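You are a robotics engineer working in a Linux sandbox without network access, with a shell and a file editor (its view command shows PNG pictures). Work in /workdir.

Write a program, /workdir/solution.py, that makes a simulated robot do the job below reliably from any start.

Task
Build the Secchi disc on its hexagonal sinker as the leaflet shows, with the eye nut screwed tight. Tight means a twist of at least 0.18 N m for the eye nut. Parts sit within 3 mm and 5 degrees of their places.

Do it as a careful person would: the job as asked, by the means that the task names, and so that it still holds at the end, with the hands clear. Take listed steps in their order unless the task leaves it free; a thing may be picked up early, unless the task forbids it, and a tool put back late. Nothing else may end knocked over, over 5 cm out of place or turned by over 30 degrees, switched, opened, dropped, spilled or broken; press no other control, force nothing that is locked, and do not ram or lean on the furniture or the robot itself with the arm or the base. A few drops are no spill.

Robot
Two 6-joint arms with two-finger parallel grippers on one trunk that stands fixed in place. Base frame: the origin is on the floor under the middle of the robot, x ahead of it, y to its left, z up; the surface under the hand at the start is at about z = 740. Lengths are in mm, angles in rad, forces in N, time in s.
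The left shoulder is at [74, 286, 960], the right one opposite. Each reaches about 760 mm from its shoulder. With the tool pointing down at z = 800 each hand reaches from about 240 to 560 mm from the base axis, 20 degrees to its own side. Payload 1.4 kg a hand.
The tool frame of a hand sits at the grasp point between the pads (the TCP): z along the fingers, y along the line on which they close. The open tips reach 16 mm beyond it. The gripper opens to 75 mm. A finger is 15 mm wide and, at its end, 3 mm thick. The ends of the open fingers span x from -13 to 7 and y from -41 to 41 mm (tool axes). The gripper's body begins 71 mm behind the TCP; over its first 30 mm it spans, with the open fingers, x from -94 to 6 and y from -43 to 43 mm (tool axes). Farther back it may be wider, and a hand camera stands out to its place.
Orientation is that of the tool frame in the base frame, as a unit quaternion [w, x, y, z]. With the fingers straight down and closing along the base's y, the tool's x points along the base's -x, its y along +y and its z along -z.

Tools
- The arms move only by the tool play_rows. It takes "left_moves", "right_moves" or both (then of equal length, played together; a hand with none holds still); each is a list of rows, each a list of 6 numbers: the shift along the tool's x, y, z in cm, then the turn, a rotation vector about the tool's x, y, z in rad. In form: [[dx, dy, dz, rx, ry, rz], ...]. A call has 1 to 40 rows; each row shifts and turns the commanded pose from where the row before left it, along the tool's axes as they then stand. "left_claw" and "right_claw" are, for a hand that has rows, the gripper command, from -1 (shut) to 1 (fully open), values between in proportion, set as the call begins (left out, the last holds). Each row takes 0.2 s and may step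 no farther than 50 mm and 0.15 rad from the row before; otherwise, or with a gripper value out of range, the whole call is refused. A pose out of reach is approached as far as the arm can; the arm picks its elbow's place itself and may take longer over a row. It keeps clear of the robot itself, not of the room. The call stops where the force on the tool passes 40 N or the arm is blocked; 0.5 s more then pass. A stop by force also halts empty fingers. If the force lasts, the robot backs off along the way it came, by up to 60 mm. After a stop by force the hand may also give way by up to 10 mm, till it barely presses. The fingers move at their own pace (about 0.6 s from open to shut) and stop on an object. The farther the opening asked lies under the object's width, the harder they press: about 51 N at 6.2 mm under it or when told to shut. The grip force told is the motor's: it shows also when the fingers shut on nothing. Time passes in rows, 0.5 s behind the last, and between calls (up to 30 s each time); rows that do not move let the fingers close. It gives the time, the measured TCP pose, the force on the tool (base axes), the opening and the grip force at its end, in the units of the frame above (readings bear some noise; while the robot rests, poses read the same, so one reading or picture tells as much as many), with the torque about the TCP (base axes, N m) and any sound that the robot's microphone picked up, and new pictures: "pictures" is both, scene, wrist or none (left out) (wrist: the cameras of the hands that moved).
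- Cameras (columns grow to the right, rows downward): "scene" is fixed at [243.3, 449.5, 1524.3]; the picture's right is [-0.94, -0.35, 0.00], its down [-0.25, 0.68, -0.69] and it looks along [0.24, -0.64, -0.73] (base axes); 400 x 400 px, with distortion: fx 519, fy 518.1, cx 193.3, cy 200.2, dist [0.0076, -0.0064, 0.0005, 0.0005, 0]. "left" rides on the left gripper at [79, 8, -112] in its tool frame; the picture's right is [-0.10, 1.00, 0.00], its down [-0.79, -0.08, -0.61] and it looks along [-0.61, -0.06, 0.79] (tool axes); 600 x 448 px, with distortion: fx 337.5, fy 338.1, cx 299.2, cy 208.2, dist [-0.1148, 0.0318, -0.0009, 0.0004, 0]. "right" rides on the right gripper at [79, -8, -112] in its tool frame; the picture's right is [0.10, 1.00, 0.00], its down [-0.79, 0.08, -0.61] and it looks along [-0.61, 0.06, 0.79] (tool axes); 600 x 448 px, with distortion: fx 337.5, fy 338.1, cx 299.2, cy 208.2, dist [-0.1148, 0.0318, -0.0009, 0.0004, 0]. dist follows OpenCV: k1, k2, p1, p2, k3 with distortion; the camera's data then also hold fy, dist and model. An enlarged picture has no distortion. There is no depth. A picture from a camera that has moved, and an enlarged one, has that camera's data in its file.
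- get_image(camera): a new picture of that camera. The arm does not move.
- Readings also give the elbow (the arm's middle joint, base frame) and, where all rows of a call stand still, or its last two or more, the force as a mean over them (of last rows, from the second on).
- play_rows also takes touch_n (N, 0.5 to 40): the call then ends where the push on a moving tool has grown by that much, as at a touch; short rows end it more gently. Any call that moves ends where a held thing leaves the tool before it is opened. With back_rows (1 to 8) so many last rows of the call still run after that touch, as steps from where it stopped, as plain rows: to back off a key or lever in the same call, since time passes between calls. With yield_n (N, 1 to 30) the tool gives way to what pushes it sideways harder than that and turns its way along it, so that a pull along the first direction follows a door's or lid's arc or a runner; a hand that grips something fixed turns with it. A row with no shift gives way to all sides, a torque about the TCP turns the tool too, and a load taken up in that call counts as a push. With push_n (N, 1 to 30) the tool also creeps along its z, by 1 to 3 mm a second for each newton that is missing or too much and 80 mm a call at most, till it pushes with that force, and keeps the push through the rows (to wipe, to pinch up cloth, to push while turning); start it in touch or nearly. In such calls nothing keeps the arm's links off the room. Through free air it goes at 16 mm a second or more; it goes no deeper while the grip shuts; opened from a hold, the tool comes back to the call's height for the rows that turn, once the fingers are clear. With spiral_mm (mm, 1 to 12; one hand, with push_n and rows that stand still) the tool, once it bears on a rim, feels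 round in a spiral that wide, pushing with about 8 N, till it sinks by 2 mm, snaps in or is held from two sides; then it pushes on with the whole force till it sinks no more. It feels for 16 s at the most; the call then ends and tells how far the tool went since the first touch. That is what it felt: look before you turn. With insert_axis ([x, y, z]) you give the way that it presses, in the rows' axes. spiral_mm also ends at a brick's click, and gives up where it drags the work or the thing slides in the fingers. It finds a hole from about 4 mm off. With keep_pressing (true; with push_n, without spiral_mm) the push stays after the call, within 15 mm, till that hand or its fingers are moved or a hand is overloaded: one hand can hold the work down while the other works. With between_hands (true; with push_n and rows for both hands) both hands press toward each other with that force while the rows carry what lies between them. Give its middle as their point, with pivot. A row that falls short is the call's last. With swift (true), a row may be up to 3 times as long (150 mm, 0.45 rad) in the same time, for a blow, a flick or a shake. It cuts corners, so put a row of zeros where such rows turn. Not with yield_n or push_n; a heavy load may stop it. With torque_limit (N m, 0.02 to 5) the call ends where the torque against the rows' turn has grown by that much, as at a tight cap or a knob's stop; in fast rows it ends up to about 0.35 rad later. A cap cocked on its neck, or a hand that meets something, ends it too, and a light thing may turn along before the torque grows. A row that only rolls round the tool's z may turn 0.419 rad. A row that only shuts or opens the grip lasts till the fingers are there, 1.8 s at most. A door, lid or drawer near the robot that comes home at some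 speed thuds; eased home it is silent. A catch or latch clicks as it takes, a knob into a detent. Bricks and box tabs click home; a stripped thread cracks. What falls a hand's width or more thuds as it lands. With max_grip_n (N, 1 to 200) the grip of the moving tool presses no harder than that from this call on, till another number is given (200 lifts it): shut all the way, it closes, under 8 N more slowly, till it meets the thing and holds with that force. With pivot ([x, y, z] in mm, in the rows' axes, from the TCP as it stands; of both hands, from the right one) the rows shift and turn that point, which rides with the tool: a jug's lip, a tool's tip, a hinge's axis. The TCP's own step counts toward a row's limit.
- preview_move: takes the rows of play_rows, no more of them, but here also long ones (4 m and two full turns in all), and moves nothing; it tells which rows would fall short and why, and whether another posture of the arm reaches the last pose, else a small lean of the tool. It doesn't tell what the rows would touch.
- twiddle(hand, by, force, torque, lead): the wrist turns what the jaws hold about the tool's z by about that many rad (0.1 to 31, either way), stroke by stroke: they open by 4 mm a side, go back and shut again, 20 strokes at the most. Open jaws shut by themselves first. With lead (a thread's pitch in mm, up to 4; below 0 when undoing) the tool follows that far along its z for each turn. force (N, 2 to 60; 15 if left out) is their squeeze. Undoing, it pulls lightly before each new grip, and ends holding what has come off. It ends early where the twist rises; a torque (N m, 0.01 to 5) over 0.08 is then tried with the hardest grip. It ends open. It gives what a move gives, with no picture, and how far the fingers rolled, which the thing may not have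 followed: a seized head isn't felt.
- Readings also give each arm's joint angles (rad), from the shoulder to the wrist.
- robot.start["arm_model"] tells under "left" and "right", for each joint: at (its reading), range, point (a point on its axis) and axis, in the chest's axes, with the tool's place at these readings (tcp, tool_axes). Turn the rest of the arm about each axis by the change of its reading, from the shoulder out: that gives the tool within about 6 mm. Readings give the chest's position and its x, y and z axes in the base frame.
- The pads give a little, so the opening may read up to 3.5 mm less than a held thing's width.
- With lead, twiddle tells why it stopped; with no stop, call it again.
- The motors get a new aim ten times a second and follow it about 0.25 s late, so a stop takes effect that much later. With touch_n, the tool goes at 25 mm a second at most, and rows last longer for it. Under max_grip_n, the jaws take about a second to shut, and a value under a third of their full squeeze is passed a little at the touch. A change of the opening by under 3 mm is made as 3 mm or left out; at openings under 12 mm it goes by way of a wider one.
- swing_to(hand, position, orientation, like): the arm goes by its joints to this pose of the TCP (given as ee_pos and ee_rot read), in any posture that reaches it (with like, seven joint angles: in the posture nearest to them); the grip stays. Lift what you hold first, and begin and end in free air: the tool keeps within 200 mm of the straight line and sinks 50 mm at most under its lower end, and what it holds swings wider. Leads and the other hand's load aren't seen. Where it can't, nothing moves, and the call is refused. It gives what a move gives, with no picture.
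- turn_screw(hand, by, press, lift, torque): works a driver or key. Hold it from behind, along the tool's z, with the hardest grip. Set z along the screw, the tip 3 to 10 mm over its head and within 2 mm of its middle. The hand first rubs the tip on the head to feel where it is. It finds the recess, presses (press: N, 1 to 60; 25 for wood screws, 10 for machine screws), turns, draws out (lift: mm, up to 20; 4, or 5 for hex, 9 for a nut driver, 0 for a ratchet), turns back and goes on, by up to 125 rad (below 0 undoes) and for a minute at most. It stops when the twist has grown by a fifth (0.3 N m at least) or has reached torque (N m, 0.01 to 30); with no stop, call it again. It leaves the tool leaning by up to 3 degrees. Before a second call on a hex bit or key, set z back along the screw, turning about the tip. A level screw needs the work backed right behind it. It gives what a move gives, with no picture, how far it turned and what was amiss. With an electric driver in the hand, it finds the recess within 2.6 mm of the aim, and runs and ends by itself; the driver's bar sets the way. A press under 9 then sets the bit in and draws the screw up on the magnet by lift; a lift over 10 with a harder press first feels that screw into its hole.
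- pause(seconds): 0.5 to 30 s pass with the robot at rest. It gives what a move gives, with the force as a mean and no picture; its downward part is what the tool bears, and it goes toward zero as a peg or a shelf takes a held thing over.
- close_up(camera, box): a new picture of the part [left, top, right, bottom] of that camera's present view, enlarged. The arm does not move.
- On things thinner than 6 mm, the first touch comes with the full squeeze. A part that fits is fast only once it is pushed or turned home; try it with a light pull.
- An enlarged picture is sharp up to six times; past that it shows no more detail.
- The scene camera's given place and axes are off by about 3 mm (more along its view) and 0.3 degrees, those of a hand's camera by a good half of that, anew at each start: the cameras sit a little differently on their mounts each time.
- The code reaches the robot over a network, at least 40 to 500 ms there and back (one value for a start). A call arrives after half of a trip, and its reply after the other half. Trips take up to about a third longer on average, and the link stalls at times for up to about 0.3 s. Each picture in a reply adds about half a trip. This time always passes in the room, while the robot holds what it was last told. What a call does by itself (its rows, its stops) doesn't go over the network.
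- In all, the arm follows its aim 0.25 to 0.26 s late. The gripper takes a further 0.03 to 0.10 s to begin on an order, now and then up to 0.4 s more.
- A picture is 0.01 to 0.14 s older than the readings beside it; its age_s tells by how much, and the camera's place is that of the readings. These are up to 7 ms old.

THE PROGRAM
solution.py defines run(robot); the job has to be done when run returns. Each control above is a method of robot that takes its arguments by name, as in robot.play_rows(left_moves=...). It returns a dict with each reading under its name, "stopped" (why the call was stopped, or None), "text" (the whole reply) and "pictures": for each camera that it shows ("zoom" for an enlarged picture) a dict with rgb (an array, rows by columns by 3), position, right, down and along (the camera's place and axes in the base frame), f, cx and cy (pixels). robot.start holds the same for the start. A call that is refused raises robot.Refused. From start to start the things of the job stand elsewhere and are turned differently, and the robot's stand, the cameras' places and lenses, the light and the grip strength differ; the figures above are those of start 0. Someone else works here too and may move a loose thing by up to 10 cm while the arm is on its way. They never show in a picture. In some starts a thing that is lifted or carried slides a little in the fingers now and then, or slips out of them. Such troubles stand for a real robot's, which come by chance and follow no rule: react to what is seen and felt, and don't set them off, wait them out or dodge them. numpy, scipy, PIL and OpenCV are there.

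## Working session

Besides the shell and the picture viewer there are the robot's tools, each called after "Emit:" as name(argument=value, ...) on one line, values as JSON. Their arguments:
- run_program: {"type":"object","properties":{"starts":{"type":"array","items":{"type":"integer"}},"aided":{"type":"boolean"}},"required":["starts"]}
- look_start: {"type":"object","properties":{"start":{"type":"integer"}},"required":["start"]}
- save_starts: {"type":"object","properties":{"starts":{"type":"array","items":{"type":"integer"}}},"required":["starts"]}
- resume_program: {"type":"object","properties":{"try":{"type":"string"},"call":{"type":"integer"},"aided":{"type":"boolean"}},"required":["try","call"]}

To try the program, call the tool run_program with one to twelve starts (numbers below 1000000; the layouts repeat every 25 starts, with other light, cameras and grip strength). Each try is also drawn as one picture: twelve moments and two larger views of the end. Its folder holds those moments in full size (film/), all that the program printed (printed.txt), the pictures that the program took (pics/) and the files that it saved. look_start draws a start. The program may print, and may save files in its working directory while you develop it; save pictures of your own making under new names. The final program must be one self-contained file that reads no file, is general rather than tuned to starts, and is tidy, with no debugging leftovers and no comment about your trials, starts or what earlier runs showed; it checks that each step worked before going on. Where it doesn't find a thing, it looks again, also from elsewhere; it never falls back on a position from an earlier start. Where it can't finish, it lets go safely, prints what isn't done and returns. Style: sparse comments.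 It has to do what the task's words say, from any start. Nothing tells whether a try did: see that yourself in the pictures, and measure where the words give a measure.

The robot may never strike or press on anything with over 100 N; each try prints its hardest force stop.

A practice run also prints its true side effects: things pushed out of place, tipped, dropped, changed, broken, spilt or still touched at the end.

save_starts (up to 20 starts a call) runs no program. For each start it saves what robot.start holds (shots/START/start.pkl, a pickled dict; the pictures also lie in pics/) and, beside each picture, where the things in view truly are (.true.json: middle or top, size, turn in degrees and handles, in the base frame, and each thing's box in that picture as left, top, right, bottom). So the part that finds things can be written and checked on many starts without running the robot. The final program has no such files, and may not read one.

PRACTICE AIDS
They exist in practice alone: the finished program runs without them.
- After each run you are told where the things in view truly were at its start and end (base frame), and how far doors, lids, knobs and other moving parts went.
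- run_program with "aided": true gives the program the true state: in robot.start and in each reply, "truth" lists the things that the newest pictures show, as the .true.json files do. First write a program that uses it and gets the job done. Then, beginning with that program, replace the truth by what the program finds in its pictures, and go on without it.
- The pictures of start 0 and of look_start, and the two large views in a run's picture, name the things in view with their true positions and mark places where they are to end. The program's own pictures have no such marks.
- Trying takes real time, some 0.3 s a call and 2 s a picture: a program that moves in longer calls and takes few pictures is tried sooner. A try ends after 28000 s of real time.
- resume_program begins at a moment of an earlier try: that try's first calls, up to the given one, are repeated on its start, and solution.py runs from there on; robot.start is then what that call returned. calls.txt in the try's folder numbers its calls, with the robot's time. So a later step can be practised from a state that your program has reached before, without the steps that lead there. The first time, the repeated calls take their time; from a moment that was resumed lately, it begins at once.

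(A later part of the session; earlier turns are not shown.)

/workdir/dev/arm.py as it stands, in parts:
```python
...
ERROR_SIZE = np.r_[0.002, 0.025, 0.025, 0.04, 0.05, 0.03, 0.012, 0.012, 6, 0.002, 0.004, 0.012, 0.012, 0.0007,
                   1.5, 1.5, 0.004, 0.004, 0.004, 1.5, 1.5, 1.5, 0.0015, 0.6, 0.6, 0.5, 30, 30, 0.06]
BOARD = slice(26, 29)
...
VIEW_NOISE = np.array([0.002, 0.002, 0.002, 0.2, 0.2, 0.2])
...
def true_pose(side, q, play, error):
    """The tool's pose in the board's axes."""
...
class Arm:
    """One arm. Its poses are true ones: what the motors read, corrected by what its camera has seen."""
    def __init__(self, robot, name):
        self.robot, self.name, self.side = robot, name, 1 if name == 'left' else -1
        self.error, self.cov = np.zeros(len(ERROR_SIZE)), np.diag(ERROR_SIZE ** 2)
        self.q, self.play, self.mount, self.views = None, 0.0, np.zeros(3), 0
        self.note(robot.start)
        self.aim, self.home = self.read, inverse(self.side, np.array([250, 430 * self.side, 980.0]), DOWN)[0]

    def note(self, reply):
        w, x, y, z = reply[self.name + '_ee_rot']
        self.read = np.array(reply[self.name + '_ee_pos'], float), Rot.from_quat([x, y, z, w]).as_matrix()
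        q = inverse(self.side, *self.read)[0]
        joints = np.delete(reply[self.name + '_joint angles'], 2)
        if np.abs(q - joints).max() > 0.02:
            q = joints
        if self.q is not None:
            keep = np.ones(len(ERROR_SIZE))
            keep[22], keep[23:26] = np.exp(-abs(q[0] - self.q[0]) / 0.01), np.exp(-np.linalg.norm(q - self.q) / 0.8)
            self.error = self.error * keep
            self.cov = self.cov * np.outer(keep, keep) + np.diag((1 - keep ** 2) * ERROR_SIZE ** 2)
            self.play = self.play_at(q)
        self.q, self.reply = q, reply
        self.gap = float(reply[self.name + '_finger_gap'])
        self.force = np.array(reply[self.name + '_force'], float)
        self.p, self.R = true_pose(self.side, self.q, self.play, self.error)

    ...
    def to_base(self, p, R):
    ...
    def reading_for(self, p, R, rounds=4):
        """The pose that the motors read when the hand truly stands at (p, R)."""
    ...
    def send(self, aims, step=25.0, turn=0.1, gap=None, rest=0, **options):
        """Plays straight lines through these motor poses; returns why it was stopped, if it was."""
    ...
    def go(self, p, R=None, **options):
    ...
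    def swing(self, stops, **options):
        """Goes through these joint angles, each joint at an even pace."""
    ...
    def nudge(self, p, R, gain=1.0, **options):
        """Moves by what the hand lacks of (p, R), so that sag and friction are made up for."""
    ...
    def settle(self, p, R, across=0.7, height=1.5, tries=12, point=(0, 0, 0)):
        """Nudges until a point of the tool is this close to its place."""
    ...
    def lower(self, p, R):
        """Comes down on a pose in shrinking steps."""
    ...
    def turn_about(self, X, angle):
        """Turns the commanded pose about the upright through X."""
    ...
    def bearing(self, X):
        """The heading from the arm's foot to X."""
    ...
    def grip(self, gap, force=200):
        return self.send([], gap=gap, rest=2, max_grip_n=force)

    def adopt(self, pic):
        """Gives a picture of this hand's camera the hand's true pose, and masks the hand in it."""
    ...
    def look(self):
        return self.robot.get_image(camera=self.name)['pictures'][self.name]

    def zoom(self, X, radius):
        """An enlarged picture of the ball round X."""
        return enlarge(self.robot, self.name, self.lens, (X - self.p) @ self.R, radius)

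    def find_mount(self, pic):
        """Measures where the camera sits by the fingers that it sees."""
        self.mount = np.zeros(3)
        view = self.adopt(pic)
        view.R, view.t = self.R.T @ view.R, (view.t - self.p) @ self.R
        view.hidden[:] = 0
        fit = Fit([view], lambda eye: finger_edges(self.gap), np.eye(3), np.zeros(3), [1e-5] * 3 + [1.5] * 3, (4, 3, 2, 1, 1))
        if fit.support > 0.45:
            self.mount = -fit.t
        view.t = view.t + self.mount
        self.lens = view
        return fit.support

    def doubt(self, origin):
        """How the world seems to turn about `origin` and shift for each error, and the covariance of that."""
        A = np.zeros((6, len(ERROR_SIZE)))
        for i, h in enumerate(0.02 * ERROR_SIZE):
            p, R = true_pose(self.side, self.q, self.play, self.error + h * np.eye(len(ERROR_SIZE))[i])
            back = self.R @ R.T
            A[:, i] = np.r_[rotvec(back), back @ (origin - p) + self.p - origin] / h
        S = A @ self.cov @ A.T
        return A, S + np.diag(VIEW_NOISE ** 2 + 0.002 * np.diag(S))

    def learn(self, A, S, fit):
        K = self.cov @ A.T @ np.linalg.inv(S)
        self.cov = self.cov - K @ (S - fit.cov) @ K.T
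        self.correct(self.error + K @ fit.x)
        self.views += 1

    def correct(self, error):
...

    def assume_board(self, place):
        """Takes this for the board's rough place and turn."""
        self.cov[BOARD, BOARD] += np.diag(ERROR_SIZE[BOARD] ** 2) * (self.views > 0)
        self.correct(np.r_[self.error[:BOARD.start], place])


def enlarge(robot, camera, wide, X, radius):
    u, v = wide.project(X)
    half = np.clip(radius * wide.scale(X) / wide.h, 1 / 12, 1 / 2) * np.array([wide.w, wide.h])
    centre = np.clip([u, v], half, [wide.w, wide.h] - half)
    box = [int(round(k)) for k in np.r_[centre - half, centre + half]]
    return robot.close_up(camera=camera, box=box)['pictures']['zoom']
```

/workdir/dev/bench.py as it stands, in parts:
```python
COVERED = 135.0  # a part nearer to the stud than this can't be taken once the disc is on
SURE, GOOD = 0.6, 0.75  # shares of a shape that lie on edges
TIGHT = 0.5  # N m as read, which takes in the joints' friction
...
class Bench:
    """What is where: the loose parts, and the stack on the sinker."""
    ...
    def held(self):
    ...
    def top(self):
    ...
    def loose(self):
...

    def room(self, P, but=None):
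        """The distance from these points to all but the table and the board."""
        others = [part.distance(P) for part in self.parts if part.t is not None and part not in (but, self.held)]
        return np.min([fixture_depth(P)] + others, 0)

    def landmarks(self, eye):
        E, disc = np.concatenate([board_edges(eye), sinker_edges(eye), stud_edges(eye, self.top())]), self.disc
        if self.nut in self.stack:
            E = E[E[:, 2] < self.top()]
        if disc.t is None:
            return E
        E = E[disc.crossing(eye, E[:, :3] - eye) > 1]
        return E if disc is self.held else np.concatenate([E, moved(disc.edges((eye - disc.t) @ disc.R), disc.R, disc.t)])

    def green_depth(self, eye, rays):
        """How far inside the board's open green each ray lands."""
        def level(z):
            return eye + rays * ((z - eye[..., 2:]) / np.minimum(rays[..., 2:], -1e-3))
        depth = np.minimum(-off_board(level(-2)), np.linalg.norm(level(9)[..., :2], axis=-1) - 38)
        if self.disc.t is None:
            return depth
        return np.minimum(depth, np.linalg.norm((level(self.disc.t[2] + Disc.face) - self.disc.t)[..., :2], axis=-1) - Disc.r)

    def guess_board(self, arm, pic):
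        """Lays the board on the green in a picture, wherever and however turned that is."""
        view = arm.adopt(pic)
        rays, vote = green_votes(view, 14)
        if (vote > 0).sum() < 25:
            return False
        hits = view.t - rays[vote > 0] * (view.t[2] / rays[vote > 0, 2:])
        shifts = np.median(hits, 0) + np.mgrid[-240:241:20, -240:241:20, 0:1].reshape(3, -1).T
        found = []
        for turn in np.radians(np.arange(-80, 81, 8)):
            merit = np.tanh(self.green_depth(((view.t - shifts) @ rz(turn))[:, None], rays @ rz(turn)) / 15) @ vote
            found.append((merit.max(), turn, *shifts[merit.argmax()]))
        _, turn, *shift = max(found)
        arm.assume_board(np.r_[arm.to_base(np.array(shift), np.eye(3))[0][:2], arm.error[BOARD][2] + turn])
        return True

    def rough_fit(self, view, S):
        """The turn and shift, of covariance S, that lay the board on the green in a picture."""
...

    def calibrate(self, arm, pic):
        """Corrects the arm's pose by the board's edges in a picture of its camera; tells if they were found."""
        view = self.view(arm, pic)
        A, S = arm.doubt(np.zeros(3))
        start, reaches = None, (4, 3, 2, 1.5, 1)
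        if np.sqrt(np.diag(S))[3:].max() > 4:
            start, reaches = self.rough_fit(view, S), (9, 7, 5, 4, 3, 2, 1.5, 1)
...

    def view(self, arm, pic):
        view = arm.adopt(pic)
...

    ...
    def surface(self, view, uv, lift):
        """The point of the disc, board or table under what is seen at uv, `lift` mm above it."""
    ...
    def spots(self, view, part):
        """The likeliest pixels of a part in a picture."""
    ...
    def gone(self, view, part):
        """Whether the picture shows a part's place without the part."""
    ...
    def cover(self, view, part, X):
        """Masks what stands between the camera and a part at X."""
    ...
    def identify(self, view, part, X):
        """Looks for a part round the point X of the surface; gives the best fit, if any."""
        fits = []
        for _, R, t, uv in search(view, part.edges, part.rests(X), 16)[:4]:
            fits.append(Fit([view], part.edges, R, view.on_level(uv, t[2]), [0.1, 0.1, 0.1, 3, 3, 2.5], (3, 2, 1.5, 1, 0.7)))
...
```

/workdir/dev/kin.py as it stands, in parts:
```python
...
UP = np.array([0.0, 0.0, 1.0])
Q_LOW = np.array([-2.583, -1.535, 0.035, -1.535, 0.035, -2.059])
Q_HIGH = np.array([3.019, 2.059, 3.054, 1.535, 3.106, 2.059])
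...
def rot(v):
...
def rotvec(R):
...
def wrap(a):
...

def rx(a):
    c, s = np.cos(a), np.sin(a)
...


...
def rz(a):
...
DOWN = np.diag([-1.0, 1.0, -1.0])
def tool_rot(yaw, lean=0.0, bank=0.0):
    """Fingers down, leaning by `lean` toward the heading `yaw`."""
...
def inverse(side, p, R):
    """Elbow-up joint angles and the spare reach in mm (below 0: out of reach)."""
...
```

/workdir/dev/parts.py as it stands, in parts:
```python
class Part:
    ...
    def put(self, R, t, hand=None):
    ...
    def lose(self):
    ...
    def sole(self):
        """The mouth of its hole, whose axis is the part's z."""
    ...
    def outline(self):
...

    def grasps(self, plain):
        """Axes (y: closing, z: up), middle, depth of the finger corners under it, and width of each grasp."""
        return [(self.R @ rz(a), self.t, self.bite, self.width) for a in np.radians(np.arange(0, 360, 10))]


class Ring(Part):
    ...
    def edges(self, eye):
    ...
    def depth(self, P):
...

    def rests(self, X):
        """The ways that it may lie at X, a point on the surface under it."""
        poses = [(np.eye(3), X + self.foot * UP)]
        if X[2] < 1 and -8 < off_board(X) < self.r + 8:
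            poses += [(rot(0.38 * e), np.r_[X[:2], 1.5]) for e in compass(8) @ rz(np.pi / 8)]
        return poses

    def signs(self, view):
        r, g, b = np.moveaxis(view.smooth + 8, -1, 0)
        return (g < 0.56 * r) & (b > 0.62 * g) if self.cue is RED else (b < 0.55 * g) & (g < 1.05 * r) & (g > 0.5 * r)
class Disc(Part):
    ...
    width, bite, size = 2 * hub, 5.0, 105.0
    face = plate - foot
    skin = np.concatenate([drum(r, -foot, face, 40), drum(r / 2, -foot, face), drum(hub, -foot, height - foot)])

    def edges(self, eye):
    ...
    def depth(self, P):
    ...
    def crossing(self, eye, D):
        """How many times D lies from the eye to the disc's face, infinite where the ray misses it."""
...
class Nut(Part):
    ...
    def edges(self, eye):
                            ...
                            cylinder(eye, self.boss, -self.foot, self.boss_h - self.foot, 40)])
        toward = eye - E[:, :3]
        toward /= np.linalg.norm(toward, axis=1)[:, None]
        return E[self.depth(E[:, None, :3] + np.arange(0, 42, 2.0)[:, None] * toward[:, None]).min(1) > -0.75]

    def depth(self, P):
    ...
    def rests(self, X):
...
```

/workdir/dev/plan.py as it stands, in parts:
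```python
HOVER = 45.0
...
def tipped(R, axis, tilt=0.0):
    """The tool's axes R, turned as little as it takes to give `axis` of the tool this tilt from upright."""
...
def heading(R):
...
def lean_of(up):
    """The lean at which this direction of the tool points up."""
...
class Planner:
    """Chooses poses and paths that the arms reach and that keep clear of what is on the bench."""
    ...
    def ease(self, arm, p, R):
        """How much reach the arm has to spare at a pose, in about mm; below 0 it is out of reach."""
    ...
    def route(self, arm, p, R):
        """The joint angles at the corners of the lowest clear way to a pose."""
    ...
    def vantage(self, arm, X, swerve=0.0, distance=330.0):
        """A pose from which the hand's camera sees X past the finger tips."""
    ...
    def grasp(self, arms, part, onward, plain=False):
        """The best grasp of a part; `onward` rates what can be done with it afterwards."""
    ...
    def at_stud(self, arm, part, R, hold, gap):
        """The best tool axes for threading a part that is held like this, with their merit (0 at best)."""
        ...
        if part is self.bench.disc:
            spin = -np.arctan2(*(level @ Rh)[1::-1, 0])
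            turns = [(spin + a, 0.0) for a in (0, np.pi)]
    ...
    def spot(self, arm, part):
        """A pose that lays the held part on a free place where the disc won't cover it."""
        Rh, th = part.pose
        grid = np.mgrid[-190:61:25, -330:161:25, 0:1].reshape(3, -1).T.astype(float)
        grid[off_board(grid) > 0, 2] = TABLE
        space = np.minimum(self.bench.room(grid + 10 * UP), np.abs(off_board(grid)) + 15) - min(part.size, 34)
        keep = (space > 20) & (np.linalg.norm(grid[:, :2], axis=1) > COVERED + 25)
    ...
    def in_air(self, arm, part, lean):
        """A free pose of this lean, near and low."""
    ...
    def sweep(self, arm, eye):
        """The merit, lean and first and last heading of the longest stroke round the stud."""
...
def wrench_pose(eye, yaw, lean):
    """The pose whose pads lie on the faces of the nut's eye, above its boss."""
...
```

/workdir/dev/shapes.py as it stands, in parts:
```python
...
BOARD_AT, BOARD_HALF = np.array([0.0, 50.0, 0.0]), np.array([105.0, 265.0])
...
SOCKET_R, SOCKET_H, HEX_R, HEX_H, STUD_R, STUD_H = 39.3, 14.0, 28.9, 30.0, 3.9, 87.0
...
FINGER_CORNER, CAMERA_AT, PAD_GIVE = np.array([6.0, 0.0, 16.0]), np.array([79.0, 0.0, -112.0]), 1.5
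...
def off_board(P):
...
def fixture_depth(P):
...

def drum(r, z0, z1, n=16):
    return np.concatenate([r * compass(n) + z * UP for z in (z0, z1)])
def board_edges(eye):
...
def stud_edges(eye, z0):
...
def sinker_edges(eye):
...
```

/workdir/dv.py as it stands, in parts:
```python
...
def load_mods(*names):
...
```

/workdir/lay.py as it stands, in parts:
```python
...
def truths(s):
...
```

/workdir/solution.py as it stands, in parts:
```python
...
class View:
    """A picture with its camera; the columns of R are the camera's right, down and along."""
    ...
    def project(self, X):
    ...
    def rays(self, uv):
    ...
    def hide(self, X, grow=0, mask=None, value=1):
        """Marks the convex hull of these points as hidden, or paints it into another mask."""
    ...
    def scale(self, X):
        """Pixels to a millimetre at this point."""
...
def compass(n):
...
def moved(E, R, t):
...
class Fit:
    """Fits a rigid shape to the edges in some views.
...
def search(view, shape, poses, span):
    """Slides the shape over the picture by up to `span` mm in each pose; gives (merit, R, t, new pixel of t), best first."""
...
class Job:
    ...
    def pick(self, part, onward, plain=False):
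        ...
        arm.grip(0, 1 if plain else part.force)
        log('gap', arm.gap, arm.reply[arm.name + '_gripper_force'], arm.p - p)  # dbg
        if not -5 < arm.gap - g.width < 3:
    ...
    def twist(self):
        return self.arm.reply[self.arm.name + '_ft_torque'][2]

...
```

```bash
cd /workdir; python3 - <<'E'
def sub(f,a,b,n=1):
    s=open(f).read(); assert a in s,(f,a); open(f,'w').write(s.replace(a,b,n))
# parts
sub('dev/parts.py','''        poses = [(np.eye(3), X + self.foot * UP)]
        if X[2] < 1 and -8 < off_board(X) < self.r + 8:
            poses += [(rot(0.38 * e), np.r_[X[:2], 1.5]) for e in compass(8) @ rz(np.pi / 8)]
        return poses
''','''        poses = [(np.eye(3), X + self.foot * UP)]
        if X[2] < 1 and -8 < off_board(X) < self.r + 8:
            poses += [(rot(0.4 * e), np.r_[X[:2], 2]) for e in compass(8) @ rz(np.pi / 8)]
        if fixture_depth(X + 8 * UP) < self.r:
            poses += [(rot(a * e), X + (self.foot + a * self.r) * UP) for e in compass(8) for a in (0.5, 0.9)]
        return poses
''')
sub('dev/parts.py','''    def signs(self, view):
        return view.smooth.max(2)''','''    def rests(self, X):
        tilts = [np.zeros(3), *(0.22 * compass(6))]
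        return [(rot(v) @ rz(a), X + (self.foot + self.r * np.linalg.norm(v)) * UP) for v in tilts for a in np.arange(0, np.pi, 0.2)]

    def signs(self, view):
        return view.smooth.max(2)''')
sub('dev/parts.py','''    face = plate - foot
''','''    face, steady = plate - foot, True
''')
# arm
sub('dev/arm.py','''    def doubt(self, origin):
        """How the world seems to turn about `origin` and shift for each error, and the covariance of that."""
''','''    def doubt(self, slid=0.0):
        """How the board seems to turn and shift for each error, the covariance of that, and the errors' own."""
''')
sub('dev/arm.py',"back @ (origin - p) + self.p - origin] / h","self.p - back @ p] / h")
sub('dev/arm.py','''        S = A @ self.cov @ A.T
        return A, S + np.diag(VIEW_NOISE ** 2 + 0.002 * np.diag(S))

    def learn(self, A, S, fit):
        K = self.cov @ A.T @ np.linalg.inv(S)
        self.cov = self.cov - K @ (S - fit.cov) @ K.T
        self.correct(self.error + K @ fit.x)
        self.views += 1
''','''        cov = self.cov.copy()
        cov[BOARD, BOARD] += np.diag(np.square(slid * ERROR_SIZE[BOARD]))
        S = A @ cov @ A.T
        return A, S + np.diag(VIEW_NOISE ** 2 + 0.002 * np.diag(S)), cov

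    def learn(self, fit, A, S, cov):
        K = cov @ A.T @ np.linalg.inv(S)
        self.cov = cov - K @ (S - fit.cov) @ K.T
        self.correct(self.error + K @ fit.x)
''')
sub('dev/arm.py','''
    def assume_board(self, place):
        """Takes this for the board's rough place and turn."""
        self.cov[BOARD, BOARD] += np.diag(ERROR_SIZE[BOARD] ** 2) * (self.views > 0)
        self.correct(np.r_[self.error[:BOARD.start], place])
''','')
sub('dev/arm.py',"self.q, self.play, self.mount, self.views = None, 0.0, np.zeros(3), 0","self.q, self.play, self.mount = None, 0.0, np.zeros(3)")
sub('dev/arm.py','''        return enlarge(self.robot, self.name, self.lens, (X - self.p) @ self.R, radius)
''','''        X, size = (X - self.p) @ self.R, np.array([self.lens.w, self.lens.h])
        half = np.clip(radius * self.lens.scale(X) / self.lens.h, 1 / 12, 1 / 2) * size
        centre = np.clip(self.lens.project(X), half, size - half)
        box = [int(round(k)) for k in np.r_[centre - half, centre + half]]
        return self.robot.close_up(camera=self.name, box=box)['pictures']['zoom']
''')
s=open('dev/arm.py').read(); s=s[:s.index('\n\ndef enlarge')]; open('dev/arm.py','w').write(s)
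sub('dev/arm.py',"        self.lens = view\n        return fit.support\n","        self.lens = view\n        log('mount', self.name, self.mount, round(fit.support, 2))  # dbg\n")
# bench
sub('dev/bench.py',"        arm.assume_board(np.r_[arm.to_base(np.array(shift), np.eye(3))[0][:2], arm.error[BOARD][2] + turn])",
"        arm.correct(np.r_[arm.error[:BOARD.start], arm.to_base(np.array(shift), np.eye(3))[0][:2], arm.error[BOARD][2] + turn])")
s=open('dev/bench.py').read()
a=s.index('    def calibrate');b=s.index('    def view(self')
s=s[:a]+'''    def calibrate(self, arm, pic, slid=0.0):
        """Corrects the arm's pose by the board's edges in a picture of its camera; tells if they were found."""
        view, best = self.view(arm, pic), None
        for rough, slid, gain in ((False, slid, 0), (True, slid, 0.05), (True, 1.0, 0.15)):
            A, S, cov = arm.doubt(slid)
            if rough or np.sqrt(np.diag(S))[3:].max() < 4:
                reaches, start = ((9, 7, 5), self.rough_fit(view, S)) if rough else ((), None)
                fit = Fit([view], self.landmarks, np.eye(3), np.zeros(3), S, reaches + (4, 3, 2, 1.5, 1), start)
                log('cal', arm.name, int(rough), slid, np.degrees(fit.x[:3]), fit.x[3:], np.sqrt(np.diag(S))[3:], round(fit.support, 2), fit.count)  # dbg
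                if best is None or fit.support > best[0].support + gain:
                    best = fit, A, S, cov
                if best[0].support > SURE or fit.count < 100:
                    break
        keep('cal', view, None, best[0])  # dbg
        if best[0].support < 0.4 or best[0].count < 40:
            return False
        arm.learn(*best)
        return True

'''+s[b:]
a=s.index('    def landmarks');b=s.index('    def green_depth')
s=s[:a]+'''    def landmarks(self, eye):
        """The edges of all that has a fixed place on the board."""
        disc, rings = self.disc, [part for part in self.stack if isinstance(part, Ring)]
        E = [board_edges(eye), sinker_edges(eye)] + [stud_edges(eye, self.top())] * (self.nut not in self.stack)
        E = np.concatenate(E + [ring.placed_edges(eye)[::2] for ring in rings])
        if disc.t is not None:
            E = E[disc.crossing(eye, E[:, :3] - eye) > 1]
            E = np.r_[E, disc.placed_edges(eye)] if disc.steady else E
        for ring in rings:
            E = E[unhidden(E[:, :3], eye, ring.distance)]
        return E

'''+s[b:]
s=s.replace('''    def room(self''','''    def seated(self, part):
        """Whether a part sits on top of the stack; the nut may be anywhere on its thread."""
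        if part.t is None or part.hand is not None:
            return False
        x, y, z = part.sole() - self.top() * UP
        turn = wrap(2 * yaw_of(part.R)) / 2 if part is self.disc else 0
        return np.hypot(x, y) < 3 and -3 < z < (11 if part is self.nut else 3) and part.R[2, 2] > np.cos(0.12) and abs(turn) < 0.05

    def room(self''',1)
s=s.replace("part.rests(X), 16)[:4]:","part.rests(X), max(16, 0.4 * part.size))[:4]:")
open('dev/bench.py','w').write(s)
sub('dev/parts.py','''    def grasps(self, plain):
        """Axes''','''    def placed_edges(self, eye):
        return moved(self.edges((eye - self.t) @ self.R), self.R, self.t)

    def grasps(self, plain):
        """Axes''')
sub('dev/parts.py','''        toward = eye - E[:, :3]
        toward /= np.linalg.norm(toward, axis=1)[:, None]
        return E[self.depth(E[:, None, :3] + np.arange(0, 42, 2.0)[:, None] * toward[:, None]).min(1) > -0.75]
''','''        return E[unhidden(E[:, :3], eye, self.depth)]
''')
sub('dev/shapes.py','''def drum(''','''def unhidden(P, eye, depth):
    """Which points the eye sees past a body that lies close to them."""
    toward = (eye - P) / np.linalg.norm(eye - P, axis=1)[:, None]
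    return depth(P[:, None] + np.arange(0, 46, 2.0)[:, None] * toward[:, None]).min(1) > -0.75


def drum(''')
sub('dev/kin.py','''def rx(a):''','''def yaw_of(R):
    return np.arctan2(R[1, 0], R[0, 0])


def rx(a):''')
sub('dev/plan.py',"spin = -np.arctan2(*(level @ Rh)[1::-1, 0])","spin = -yaw_of(level @ Rh)")
sub('dev/plan.py',"-330:161:25","-330:321:25")
sub('dev/plan.py',"space = np.minimum(self.bench.room(grid + 10 * UP), np.abs(off_board(grid)) + 15) - min(part.size, 34)",
"space = np.minimum(self.bench.room(grid + 10 * UP) - part.size, np.abs(off_board(grid)) + (50 if part is self.bench.disc else 15 - part.size))")
E
cat > dev/job.py <<'E'


class Trouble(Exception):
    pass


class Job:
    def __init__(self, robot):
        self.bench = Bench()
        self.plan = Planner(self.bench)
        self.arms = [Arm(robot, 'right'), Arm(robot, 'left')]
        self.arm, self.tight, self.done = None, False, False

    # Moving

    def park(self):
        if self.arm is not None:
            self.travel(self.arm, *true_pose(self.arm.side, self.arm.home, 0, self.arm.error))
            self.arm = None

    def travel(self, arm, p, R, gap=None):
        if arm is not self.arm:
            self.park()
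        self.arm = arm
        if gap is not None and abs(gap - arm.gap) > 3:
            arm.grip(gap)
        free, stops = self.plan.route(arm, p, R)
        log('travel', arm.name, p, round(free, 1), len(stops))  # dbg
        if free < -2:
            raise Trouble('no clear way for the %s hand' % arm.name)
        for q in stops:
            if arm.swing([q], rest=1):
                raise Trouble('the %s hand was stopped on its way' % arm.name)

    def rise(self, height):
        """Goes straight up; what is on the stud is taken right off it."""
        arm, part = self.arm, self.bench.held
        if part is not None and np.linalg.norm(part.sole()[:2]) < 10:
            height = max(height, STUD_H + 14 - part.sole()[2])
        return arm.nudge(arm.p + height * UP, arm.R, step=6, rest=1)

    def let_go(self):
        part = self.bench.held
        part.put(part.R, part.t)
        self.arm.grip(min(75, self.arm.gap + 12))

    # Looking

    def scan(self):
        """Corrects the arm by a picture, notes which parts have gone from their places and looks for missing ones."""
        arm, bench = self.arm, self.bench
        pic = arm.look()
        bench.calibrate(arm, pic)
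        view = bench.view(arm, pic)
        for part in bench.loose():
            if part.t is not None and bench.gone(bench.cover(bench.view(arm, pic), part, part.t), part):
                log('gone', part.name, truly(self, part))  # dbg
                part.lose()
        for part in bench.loose():
            for uv in bench.spots(view, part) if part.t is None else ():
                X = bench.surface(view, uv, 8)
                fit = bench.identify(self.zoom(part, X + 8 * UP, 22), part, X)
                log('spot', part.name, X, fit and (round(fit.support, 2), fit.t, fit.R[:, 2]))  # dbg
                if fit is not None and fit.support > SURE:
                    part.put(fit.R, fit.t)
                    break

    def zoom(self, part, X, margin=10):
        view = self.arm.adopt(self.arm.zoom(X, part.size + margin))
        if self.bench.held not in (None, part):
            view.hide(self.bench.held.outline(), 4)
        return self.bench.cover(view, part, X)

    def visit(self, X, swerve=0.0, distance=330.0, arms=None):
        """Looks at X with the hand that gets there best."""
        for arm in arms or sorted(self.arms, key=lambda arm: abs(arm.bearing(X)) - 0.3 * (arm is self.arm)):
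            pose = self.plan.vantage(arm, np.array(X, float), swerve * arm.side, distance)
            if pose is not None:
                self.travel(arm, *pose, gap=75)
                return self.scan()

    def find_board(self, pictures):
        for arm in sorted(self.arms, key=lambda arm: abs(arm.read[0][1])):
            arm.find_mount(pictures[arm.name])
            arm.swing([arm.home], gap=75)
        for arm in self.arms[::-1]:
            self.park()
            for x, y, yaw in ((340, 190, 0.2), (300, 60, 0.0), (340, 330, -0.1), (260, 200, 0.4)):
                arm.swing([inverse(arm.side, np.array([x, arm.side * y, 980.0]), tool_rot(-arm.side * yaw))[0]], rest=1)
                pic = arm.look()
                if self.bench.guess_board(arm, pic) and self.bench.calibrate(arm, pic):
                    break
            else:
                arm.swing([arm.home])
                raise Trouble('the board was not found')
            self.arm = arm
            self.scan()
            self.visit([0, 100 * (arm.side > 0), 0], 0.3, 270, [arm])

    def find(self, *parts):
        """Looks from one place after another until these parts are found."""
        places = [(0, -200), (-20, -40), (-130, -120), (0, 110), (-20, -340), (-150, 100), (-170, -300), (-40, 330)]
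        for swerve, (x, y) in product((0.0, 0.5, -0.5), places):
            missing = [part for part in parts if part.t is None]
            if not missing:
                return
            self.visit([x, y, 0], swerve)
            if np.hypot(x, y) < 60 and missing[0].t is None:
                self.find_on_stud(missing[0])
        raise Trouble('not found: ' + ', '.join(part.name for part in missing))

    def find_on_stud(self, part):
        view = self.zoom(part, (self.bench.top() + STUD_H + part.height) / 2 * UP, 35)
        heights = np.arange(self.bench.top(), STUD_H + 1, 5.0)
        poses = [(R, (z + part.foot) * UP) for R, _ in part.rests(np.array([-50.0, 0, 0])) if R[2, 2] > 0.999 for z in heights]
        fits = [Fit([view], part.edges, R, t, [0.06, 0.06, 0.1, 1, 1, 3], (4, 3, 2, 1.2, 0.7)) for _, R, t, _ in search(view, part.edges, poses, 3)[:4]]
        for fit in sorted(fits, key=lambda fit: -fit.support)[:1]:
            log('on stud', part.name, round(fit.support, 2), fit.t)  # dbg
            if fit.support > GOOD:
                part.put(fit.R, fit.t)

    def measure(self, part):
        """Refits a lying part in an enlarged picture; if it isn't there, it counts as lost."""
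        view = self.zoom(part, part.t)
        fit = Fit([view], part.edges, part.R, part.t, [0.06, 0.06, 0.1, 2.5, 2.5, 1.2], (4, 3, 2, 1.2, 0.7, 0.5))
        if fit.support < GOOD:
            other = self.bench.identify(view, part, self.bench.surface(view, view.project(part.t), 6))
            fit = other if other is not None and other.support > fit.support + 0.08 else fit
        log('measure', part.name, round(fit.support, 2), fit.count, fit.t, fit.R[:, 2], round(np.degrees(yaw_of(fit.R)), 1), truly(self, part, fit))  # dbg
        keep('measure', view, part, fit)  # dbg
        if fit.support < SURE:
            part.lose()
            return False
        part.put(fit.R, fit.t)
        return True

    def measure_held(self):
        """Refits the held part in an enlarged picture."""
        arm, part = self.arm, self.bench.held
        if arm.gap < 5:
            part.lose()
            raise Trouble('the %s slipped out' % part.name)
        view, T = self.zoom(part, part.t), np.kron(np.eye(2), arm.R)
        give = 0.1 if part is self.bench.nut else 0.02
        cov = T @ np.diag(np.square([give, 0.08, give, 1.5, 0.6, 1.5])) @ T.T
        fit = Fit([view], part.edges, part.R, part.t, cov, (3, 2, 1.2, 0.7, 0.5))
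        if fit.support < GOOD:
            swings = np.arange(-3.1, 3.1, 0.15) if part is self.bench.nut else np.arange(-0.75, 0.8, 0.125)
            for _, R, t, uv in search(view, part.edges, [(rot(a * arm.R[:, 1]) @ part.R, part.t) for a in swings], 9)[:4]:
                t = view.t + view.rays(uv) * ((t - view.t) @ view.R[:, 2])
                other = Fit([view], part.edges, R, t, 3 * cov, (3, 2, 1.2, 0.7, 0.5))
                fit = other if other.support > fit.support + 0.04 else fit
        log('held', part.name, round(fit.support, 2), (fit.t - arm.p) @ arm.R, fit.R[:, 2] @ arm.R, arm.gap, fit.t, truly(self, part, fit))  # dbg
        keep('held', view, part, fit, arm)  # dbg
        if fit.support < 0.45:
            raise Trouble('the %s is not in the fingers as it should be' % part.name)
        part.put(fit.R, fit.t, arm)

    # Handling

    def approach(self, part, onward, plain):
        """Hovers over a part that has been measured from there; gives the grasp, if there is one."""
        measured = False
        for _ in range(6):
            self.find(part)
            g = self.plan.grasp(self.arms, part, onward, plain)
            if g is None:
                return None
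            log('grasp', part.name, g.arm.name, round(g.merit, 1), g.p, round(heading(g.R) - g.arm.bearing(g.p), 2), round(lean_of(g.R[2]), 2), g.gap)  # dbg
            if measured and np.linalg.norm(g.p + HOVER * UP - g.arm.p) < 15 and np.linalg.norm(rotvec(g.R @ g.arm.R.T)) < 0.2:
                return g
            self.travel(g.arm, g.p + HOVER * UP, g.R, g.gap)
            self.scan()
            measured = part.t is not None and self.measure(part)
        raise Trouble('the %s keeps moving' % part.name)

    def pick(self, part, onward, plain=False):
        """Takes a part with a grasp that suits `onward`; tells whether there is one."""
        g = self.approach(part, onward, plain)
        if g is None:
            return False
        arm, planned = g.arm, part.t
        for height in (14, 0):
            p = g.p + (part.t - planned) * [1, 1, 0] + height * UP
            stopped = arm.go(p, g.R, step=8, gap=g.gap) if height else arm.lower(p, g.R)
            arm.settle(p, g.R, 0.9, 2.0 if height else 1.0, point=FINGER_CORNER)
            if height:
                self.bench.calibrate(arm, arm.look())
            if stopped or not self.measure(part) or np.linalg.norm(part.t - planned) > 6:
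                raise Trouble('the %s is not where it was' % part.name)
        p = g.p + (part.t - planned) * [1, 1, 0.5]
        arm.settle(p, g.R, 1.2, 1.0, point=FINGER_CORNER)
        arm.grip(0, 1 if plain else part.force)
        log('gap', arm.gap, arm.reply[arm.name + '_gripper_force'], arm.p - p, arm.force)  # dbg
        if not -5 < arm.gap - g.width < 3:
            arm.grip(g.gap)
            raise Trouble('the fingers missed the %s' % part.name)
        part.put(part.R, part.t, arm)
        part.steady = False
        self.rise(HOVER)
        self.measure_held()
        return True

    def set_aside(self):
        arm, part = self.arm, self.bench.held
        pose = self.plan.spot(arm, part)
        if pose is None:
            raise Trouble('no free place for the %s' % part.name)
        self.travel(arm, pose[0] + 30 * UP, pose[1])
        self.scan()
        arm.lower(*pose)
        arm.settle(*pose, 3, 1.0, 5)
        self.let_go()
        self.rise(HOVER)
        self.scan()
        if part.t is not None:
            self.measure(part)

    def move_aside(self, part):
        if not self.pick(part, lambda *_: 0.0):
            raise Trouble('no way to take the %s' % part.name)
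        self.set_aside()

    def hang_nut(self):
        """Rocks the lightly pinched nut, whose boss sinks by its weight, until it can be held upright."""
        arm, nut = self.arm, self.bench.nut
        for _ in range(6):
            upright, lean = lean_of(nut.pose[0][:, 2]), lean_of(arm.R[2])
            log('hang', np.degrees([upright, lean]))  # dbg
            if 0.42 < upright < 0.92:
                arm.grip(0, nut.force)
                return self.measure_held()
            lag = max(abs(wrap(upright - lean)), 0.8)
            pose = self.plan.in_air(arm, nut, np.clip(0.66 - lag if upright > 0.66 else 0.66 + lag, -0.5, 1.7))
            if pose is None:
                break
            self.travel(arm, *pose)
            self.measure_held()
        raise Trouble('the eye nut does not swing upright')

    def pose_for(self, X, R):
        """The tool's pose, near the axes R, that holds the part upright with the mouth of its hole at X."""
        part = self.bench.held
        Rh, th = part.pose
        R = tipped(R, Rh[:, 2])
        if part is self.bench.disc:
            R = rz(-wrap(2 * yaw_of(R @ Rh)) / 2) @ R
        return X - R @ (th - part.foot * Rh[:, 2]), R

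    def press_down(self, xy, z, R, step):
        """Lowers the held part's mouth to z, step by step over xy; stops where it sinks no more."""
        arm, part = self.arm, self.bench.held
        idle = 0.0
        while part.sole()[2] > z + 0.7 and idle < 14:
            before = part.sole()[2]
            down = np.clip(before - z, 1.5, step)
            stopped = arm.nudge(*self.pose_for(np.r_[xy, before - down], R), gain=(0.6, 0.6, 1), step=4)
            idle = max(0.0, idle + down - (before - part.sole()[2]))
            log('down', part.sole(), arm.aim[0] - arm.read[0], arm.force, round(idle, 1), arm.gap)  # dbg
            if stopped or arm.gap < 5:
                break

    def thread(self):
        """Puts the held part over the stud and lowers it as far as it goes."""
        arm, part, bench = self.arm, self.bench.held, self.bench
        _, R = self.plan.at_stud(arm, part, arm.R, part.pose, arm.gap + 12)
        if R is None:
            raise Trouble('the %s cannot be brought to the stud as it is held' % part.name)
        self.travel(arm, *self.pose_for((STUD_H + 18) * UP, R))
        bench.calibrate(arm, arm.look())
        self.measure_held()
        for offset in ((0, 0), (-1.8, 0), (1.8, 0), (0, 1.7), (0, -1.7), (-3.5, 0), (3.5, 0), (2, 2.5), (-2, -2.5), (2, -2.5), (-2, 2.5)):
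            xy = rz(heading(R))[:2, :2] @ offset
            for _ in range(3):
                arm.settle(*self.pose_for(np.r_[xy, STUD_H + 4], R), 0.6, 1.5, point=(part.sole() - arm.p) @ arm.R)
                bench.calibrate(arm, arm.look())
                self.measure_held()
                if np.linalg.norm(part.sole()[:2] - xy) < 0.8 and part.R[2, 2] > np.cos(0.03):
                    break
            self.press_down(xy, STUD_H - 4.5, R, 2.5)
            self.measure_held()
            log('try', offset, part.sole())  # dbg
            if part.sole()[2] < STUD_H - 3:
                break
            arm.go(*self.pose_for(np.r_[xy, STUD_H + 6], R), step=4)
        else:
            raise Trouble('the %s does not find the stud' % part.name)
        if part is not bench.nut:
            self.press_down(xy, bench.top() + 1, R, 7)
            self.measure_held()
        self.let_go()
        self.rise(max(HOVER, STUD_H + 30 - arm.p[2]))

    def inspect(self, part):
        """Measures a part that should sit on the stud; tells whether it does."""
        self.visit(part.t, 0.0, 320 if part is self.bench.disc else 240, [self.arm])
        return part.t is not None and self.measure(part) and self.bench.seated(part)

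    def mount(self, part):
        bench = self.bench

        def onward(arm, R, hold, gap):
            if part is bench.nut:
                return 0.3 * (self.plan.ease(arm, *wrench_pose((STUD_H + 40) * UP, arm.bearing(np.zeros(3)), 0.66)) - 50)
            return self.plan.at_stud(arm, part, R, hold, gap)[0]
        if part.hand is None:
            self.find(part)
        if not bench.seated(part):
            if part.hand is None and not self.pick(part, onward, plain=part is bench.nut):
                self.move_aside(part)
                raise Trouble('the %s could not be taken as it lay' % part.name)
            if part is bench.nut:
                self.hang_nut()
            self.thread()
            if not self.inspect(part):
                raise Trouble('the %s does not sit on the stud' % part.name)
        part.put(tipped(part.R, UP @ np.eye(3)), (part.t[2] if part is bench.nut else bench.top() + part.foot) * UP)
        part.steady = True
        bench.stack.append(part)

    # Screwing

    def twist(self):
        return self.arm.reply[self.arm.name + '_ft_torque'][2]

    def tighten(self, eye, yaw, last, lean):
        """Turns on in small steps with the hardest grip; gives the heading at which it is tight or runs free."""
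        arm = self.arm
        arm.grip(0)
        for _ in range(22):
            if yaw < last - 0.1:
                break
            yaw -= 0.025
            arm.turn_about(eye, -0.025)
            log('tighten', round(yaw, 2), self.twist(), arm.gap, arm.force)  # dbg
            if self.twist() > TIGHT:
                self.tight = True
                arm.go(arm.p)
                break
        return yaw

    def screw(self):
        bench, nut = self.bench, self.bench.nut
        sweeps = {arm: self.plan.sweep(arm, nut.t) for arm in self.arms}
        arm = max(self.arms, key=lambda arm: sweeps[arm][0] + 0.25 * (arm is self.arm))
        _, lean, first, last = sweeps[arm]
        log('sweep', arm.name, sweeps[arm])  # dbg
        yaw, eye = (first + last) / 2, np.array([0, 0, nut.t[2]])
        self.travel(arm, *wrench_pose(eye + HOVER * UP, yaw, lean), gap=54)
        bench.calibrate(arm, arm.look())
        arm.go(*wrench_pose(eye, yaw, lean), step=10)
        for stroke in range(30):
            arm.send([arm.reading_for(*wrench_pose(eye, a, lean)) for a in np.linspace(yaw, first, 20)[1:]], turn=0.13)
            yaw = first
            if stroke % 4 == 0:
                bench.calibrate(arm, arm.look(), 0.05)
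            arm.settle(*wrench_pose(eye, yaw, lean), 1.0, 1.5, point=FINGER_CORNER)
            arm.grip(0, 12)
            log('stroke', stroke, arm.gap, self.twist(), truly(self, nut))  # dbg
            while yaw > last + 0.01 and not self.tight:
                if arm.gap > 10 or self.twist() > 0.25:
                    yaw = self.tighten(eye, yaw, last, lean)
                    if self.tight:
                        break
                    arm.grip(0, 12)
                    if yaw < last:
                        break
                step = min(0.4, yaw - last)
                arm.send([arm.reading_for(*wrench_pose(eye, a, lean)) for a in np.linspace(yaw, yaw - step, 6)[1:]])
                yaw -= step
                log('turn', round(yaw, 2), self.twist(), arm.gap, arm.force, arm.p - wrench_pose(eye, yaw, lean)[0])  # dbg
            arm.grip(54)
            eye[2] = max(eye[2] - 0.55, bench.top() + nut.foot)
            if self.tight:
                break
        self.rise(HOVER)
        self.done = self.tight

    # The whole job

    def step(self):
        bench = self.bench
        if len(bench.stack) < 2 and bench.held is None:
            self.find(*bench.loose())
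        cushions = sorted((c for c in bench.cushions if c not in bench.stack), key=lambda c: 0 if c.t is None else np.linalg.norm(c.t[:2]))
        if len(bench.stack) == 5:
            return self.screw()
        part = bench.disc if len(bench.stack) == 1 else cushions[0] if cushions else bench.nut if bench.collar in bench.stack else bench.collar
        if part is bench.disc and part.hand is None:
            for other in bench.loose():
                if other is not part and np.linalg.norm(other.t[:2]) < COVERED:
                    return self.move_aside(other)
        self.mount(part)

    def recover(self):
        """Gets the hand out of the way, empty."""
        if self.arm is not None:
            self.rise(30)
            if self.bench.held is not None and self.arm.gap < 5:
                self.bench.held.lose()
            if self.bench.held is not None:
                self.set_aside()


def run(robot):
    job = Job(robot)
    if not resume(job):  # dbg
     job.find_board(robot.start['pictures'])
    troubles = 0
    while not job.done and troubles < 4:
        try:
            checkpoint(job)  # dbg
            job.step()
        except Trouble as trouble:
            troubles += 1
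            log('TROUBLE', trouble)  # dbg
            job.recover()
    job.park()
    log('END', job.done)  # dbg
E
cat > dev/dbg.py <<'E'


import pickle, time, base64
np.set_printoptions(precision=2, suppress=True, linewidth=200)
LAST = {'n': 0, 'pics': 0, 'keep': [], 'ck': {}, 'calls': []}
RESUME = None
def log(*a):
    print('[%d]' % LAST['n'], *a, flush=True)
def tr(part, t):
    if 'board' not in LAST: return None
    b = LAST['board']; R = rz(np.radians(b['yaw'] + 90)); S = np.r_[b['centre'][:2], 748] - R @ [0, 50, 0]
    T = [t for t in LAST['T'] if (part.name if part.name != 'disc' else 'quartered') in t['name']]
    if not T or t is None: return None
    k = min(T, key=lambda k: np.linalg.norm((k['centre'] - S) @ R - t))
    return (k['centre'] - S) @ R, k['yaw'], k['tilt']
def truly(job, part, fit=None):
    fit = fit or part
    k = tr(part, fit.t)
    if k is None: return 'true ?' if 'board' in LAST else ''
    c = fit.t - fit.R[:, 2] * {'eye nut': 6.5, 'disc': 2.5}.get(part.name, 0)
    return 'ERR %s yaw %s tilt %s' % (np.round(c - k[0], 1), k[1], k[2])
def keep(tag, view, part, fit, arm=None):
    LAST['keep'].append(dict(tag=tag, n=LAST['n'], pic=LAST['pics'], R=view.R, t=view.t, hidden=cv2.imencode('.png', view.hidden)[1].tobytes(), name=part and part.name,
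        pR=part and part.R, pt=part and part.t, fR=fit.R, ft=fit.t, support=fit.support, true=part and tr(part, fit.t), arm=arm and (arm.p, arm.R, arm.gap),
        bench=bench_state(LAST['job'].bench)))
def bench_state(b):
    return [(p.pose, p.hand and p.hand.name, p.t is not None and (p.R, p.t), getattr(p, 'steady', False)) for p in b.parts], [b.parts.index(p) for p in b.stack]
def checkpoint(job):
    LAST['ck'][LAST['n']] = pickle.dumps((bench_state(job.bench), [(a.error, a.cov, a.q, a.play, a.mount, a.aim, {k: v for k, v in a.lens.__dict__.items() if k not in ('rgb', 'smooth', 'hidden')}) for a in job.arms], job.arm and job.arm.name, LAST['n']))
    log('STEP', [p.name for p in job.bench.stack], 'board', LAST.get('board', {}).get('centre'), LAST.get('board', {}).get('yaw'), 'cpu %.0f' % time.process_time())
def resume(job):
    LAST['job'] = job
    if RESUME is None: return False
    (parts, stack), arms, name, LAST['n'] = pickle.loads(base64.b64decode(RESUME))
    by = {a.name: a for a in job.arms}
    for p, (pose, hand, _, steady) in zip(job.bench.parts, parts): p.pose, p.hand, p.steady = pose, by.get(hand), steady
    job.bench.stack = [job.bench.parts[i] for i in stack]
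    for a, (a.error, a.cov, a.q, a.play, a.mount, a.aim, lens) in zip(job.arms, arms):
        a.lens = View.__new__(View); a.lens.__dict__.update(lens); a.correct(a.error)
    job.arm = by.get(name)
    return True
class Spy:
    def __init__(self, robot):
        self.__dict__['r'] = robot
        self.note(robot.start)
    def note(self, r):
        T = r.get('truth')
        if isinstance(T, dict):
            T = T.get('things', sum([v['things'] if isinstance(v, dict) else v for v in T.values()], []))
        if T:
            LAST['T'] = T
            for t in T:
                if 'board' in t['name']: LAST['board'] = t
        LAST['pics'] += len(r.get('pictures') or {})
        if r.get('sound'): log('SOUND', r['sound'])
        if r.get('stopped'): log('STOPPED', r['stopped'])
    def __getattr__(self, k):
        f = getattr(self.r, k)
        if not callable(f) or k == 'Refused': return f
        def g(**kw):
            r = f(**kw); LAST['n'] += 1; self.note(r); return r
        return g
_run = run
def run(robot):
    try:
        _run(Spy(robot))
    finally:
        pickle.dump(LAST['keep'], open('keep.pkl', 'wb')); pickle.dump(LAST['ck'], open('ck.pkl', 'wb'))
E
cat > mk.sh <<'E'
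#!/bin/bash
# mk.sh -> dev build ;  mk.sh resume RUNDIR CALL -> dev build with a checkpoint ; mk.sh final -> stripped build
cd /workdir
M="kin cam fit shapes parts arm bench plan job"
if [ "$1" = final ]; then for m in $M; do cat dev/$m.py; done | grep -v '# dbg$' | sed 's/^     job.find_board/    job.find_board/' > solution.py
else for m in $M dbg; do cat dev/$m.py; done > solution.py; fi
if [ "$1" = resume ]; then python3 -c "
import pickle,base64;print('RESUME =',base64.b64encode(pickle.load(open('runs/$2/ck.pkl','rb'))[$3]))" >> solution.py; fi
python3 -c "import ast;ast.parse(open('solution.py').read())"
E
cat > fake.py <<'E'
# planner/logic test with a perfect fake robot, no pictures
import sys,time,types,traceback
from lay import *
g=load_mods('kin','cam','fit','shapes','parts','arm','bench','plan','job');globals().update(g)
V='-v' in sys.argv; OUT=[]
def lg(*a):
    if V and a[0] not in('down','turn','tighten','stroke'): print('   ',*a)
    if a[0]=='grasp': OUT.append('%s:%s m%.0f h%.1f l%.2f'%(a[1][:3],a[2][0],a[3],a[5],a[6]))
    if a[0]=='sweep': OUT.append('sweep %s l%.2f %.0f'%(a[1][0],a[2][1],np.degrees(a[2][2]-a[2][3])))
    if a[0]=='TROUBLE': OUT.append('!! %s'%a[1])
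    if a[0]=='travel' and a[3]<3: OUT.append('free%.0f'%a[3])
g.update(log=lg,truly=lambda *a:'',keep=lambda *a:0,checkpoint=lambda *a:0)
class Fake:
    def __init__(s):
        s.st={h:[np.array([250,430.*k,980]),DOWN.copy(),75.] for h,k in(('left',1),('right',-1))};s.tw=0;s.n=0;s.light=False;s.start=s.reply()
    def reply(s):
        r={'stopped':None,'pictures':{}}
        for h,(p,R,gap) in s.st.items():
            x,y,z,w=Rot.from_matrix(R).as_quat();q,sp=inverse(1 if h=='left' else -1,p,R)
            if sp<0 or (q<Q_LOW).any() or (q>Q_HIGH).any(): OUT.append('REACH')
            r.update({h+'_ee_pos':p,h+'_ee_rot':[w,x,y,z],h+'_joint angles':np.insert(q,2,0),h+'_finger_gap':gap,h+'_force':[0,0,0],h+'_ft_torque':[0,0,s.tw],h+'_gripper_force':0})
        return r
    def play_rows(s,**k):
        s.n+=1
        for h,st in s.st.items():
            for row in k.get(h+'_moves',[]):
                assert np.linalg.norm(row[:3])<=5 and np.linalg.norm(row[3:])<=.15
                st[0]=st[0]+10*st[1]@row[:3];st[1]=st[1]@rot(row[3:])
            if h+'_claw' in k:
                c=(k[h+'_claw']+1)*37.5;B=s.job.bench
                if c==0:
                    s.light=k['max_grip_n']<2
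                    if len(B.stack)==5: c=7;s.k=getattr(s,'k',0)+1;s.tw=.6*(s.k>2)
                    elif B.held: c=st[2]
                    else: c=s.g.width-1
                st[2]=c
        return s.reply()
def one(n,jitter=None):
    T,S=truths(n);rb=Fake();OUT.clear();t0=time.time()
    class J(Job):
        def scan(s): pass
        def measure(s,p): return True
        def approach(s,*a): rb.g=Job.approach(s,*a);return rb.g
        def measure_held(s):
            p=s.bench.held
            if p is s.bench.nut and rb.light:
                y=s.arm.R[:,1];d=wrap(lean_of(p.pose[0][:,2])-lean_of(s.arm.R[2]))
                if abs(d)>.92: p.put(rot(y*(d-np.sign(d)*.92))@p.R,p.t,s.arm)
                d2=wrap(lean_of(p.pose[0][:,2])-lean_of(s.arm.R[2])); assert abs(d2)<.95,(d,d2)
    def res(job):
        rb.job=job;B=job.bench;B.calibrate=lambda *a:True
        for a in job.arms: a.look=lambda:None;a.correct(np.r_[a.error[:26],S[0],S[1],0])
        for t in T:
            c=t['centre']-S;R=np.eye(3)
            if 'nut' in t['name']: R=rz(np.radians(t['yaw']))@rx(np.radians(t['tilt']));B.nut.put(R,c+6.5*R[:,2])
            elif t['name'].split()[-1] in('cushion','collar'):
                if t['tilt']:
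                    e=np.abs(c[:2]-BOARD_AT[:2])-BOARD_HALF;o=np.zeros(3);i=e.argmax();o[i]=np.sign((c-BOARD_AT)[i]);R=rot(np.cross(UP,o)*np.radians(t['tilt']))
                (B.collar if 'collar' in t['name'] else next(k for k in B.cushions if k.t is None)).put(R,c)
        return True
    g['Job']=J;g['resume']=res
    try: run(rb)
    except Exception: OUT.append(traceback.format_exc())
    o=[k for i,k in enumerate(OUT) if i==0 or k!=OUT[i-1]]
    print(n,S[:2],rb.job.done,'%.0fs'%(time.time()-t0),' | '.join(o),flush=True)
for n in [int(a) for a in sys.argv[1:] if a.isdigit()] or range(25): one(n)
E
python3 fake.py -v 24 2>&1 | cut -c1-600
```

```text
    grasp cushion right 40.2 [-65.97 -73.29  18.12] 0.01 0.5 48.0
    travel right [-65.97 -73.29  63.12] 38.7 1
    grasp cushion right 42.2 [-65.97 -73.29  18.12] 0.01 0.5 48.0
    gap 33.0 0 [ 0.   -0.    0.56] [0. 0. 0.]
    travel right [ -3.85  -2.49 123.68] 17.2 2
    try (0, 0) [-0.  -0.  82.5]
    travel right [-36.08 -23.39 133.91] 36.5 1
    grasp eye nut right 38.8 [  11.22 -127.78   18.35] 0.45 0.5 49.5
    travel right [  11.22 -127.78   63.35] 29.9 1
    grasp eye nut right 40.8 [  11.22 -127.78   18.35] 0.45 0.5 49.5
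    gap 34.5 0 [-0.    0.    0.56] [0. 0. 0.]
    travel right [ -94.57 -304.67   41.5 ] 4.0 1
    grasp disc left 37.9 [ -5.68 211.    39.96] 0.08 0.63 42.0
    travel right [-242. -410.  232.] 32.5 1
    travel left [ -5.68 211.    84.96] 33.1 1
    grasp disc left 39.9 [ -5.68 211.    39.96] 0.08 0.63 42.0
    gap 27.0 0 [0.   0.   0.56] [0. 0. 0.]
    travel left [ -5.68   1.   129.52] 20.2 3
    try (0, 0) [-0.   0.  82.5]
    travel left [-72.77  53.9  214.74] 36.3 1
    grasp cushion right 37.3 [ -13.29 -241.97   10.12] 0.96 0.5 48.0
    travel left [-242.  450.  232.] 143.5 1
    travel right [ -13.29 -241.97   55.12] 38.6 1
    grasp cushion right 39.3 [ -13.29 -241.97   10.12] 0.96 0.5 48.0
    gap 33.0 0 [ 0.   -0.    0.56] [0. 0. 0.]
    travel right [ -3.85  -2.49 123.68] 14.0 2
    try (0, 0) [-0.  -0.  82.5]
    travel right [-36.08 -23.39 161.91] 39.4 1
    grasp collar right 39.8 [ -60.31 -130.57   17.72] -0.03 0.5 44.0
    travel right [ -60.31 -130.57   62.72] 14.7 1
    grasp collar right 41.8 [ -60.31 -130.57   17.72] -0.03 0.5 44.0
    gap 29.0 0 [-0.    0.    0.56] [0. 0. 0.]
    travel right [ -3.85  -2.49 123.78] 18.2 2
    try (0, 0) [-0.  -0.  82.5]
    travel right [-36.08 -23.39 170.41] 44.2 1
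    grasp eye nut right 40.2 [ -94.57 -304.67   11.23] -0.0 0.5 49.5
    travel right [ -94.57 -304.67   56.23] 33.0 1
    grasp eye nut right 42.2 [ -94.57 -304.67   11.23] -0.0 0.5 49.5
    gap 34.5 0 [0.   0.   0.56] [0. 0. 0.]
24 [492. -20.] False 5s cus:r m40 h0.0 l0.50 | cus:r m42 h0.0 l0.50 | eye:r m39 h0.5 l0.50 | eye:r m41 h0.5 l0.50 | dis:l m38 h0.1 l0.63 | dis:l m40 h0.1 l0.63 | cus:r m37 h1.0 l0.50 | cus:r m39 h1.0 l0.50 | col:r m40 h-0.0 l0.50 | col:r m42 h-0.0 l0.50 | eye:r m40 h-0.0 l0.50 | eye:r m42 h-0.0 l0.50 | Traceback (most recent call last):
  File "/workdir/fake.py", line 62, in one
    try: run(rb)
         ~~~^^^^
  File "<string>", line 1553, in run
  File "<string>", line 1533, in step
  File "<string>", line 1449, in mount
  File "<string>", line 1341, in pick
  File "/workdir/fake.py", line 49, in measure_held
    d2=wrap(lean_of(p.pose[0][:,2])-lean_of(s.arm.R[2])); assert abs(d2)<.95,(d,d2)
                                                                 ^^^^^^^^^^^
AssertionError: (np.float64(1.8149999999999995), np.float64(2.709999999999999))
```

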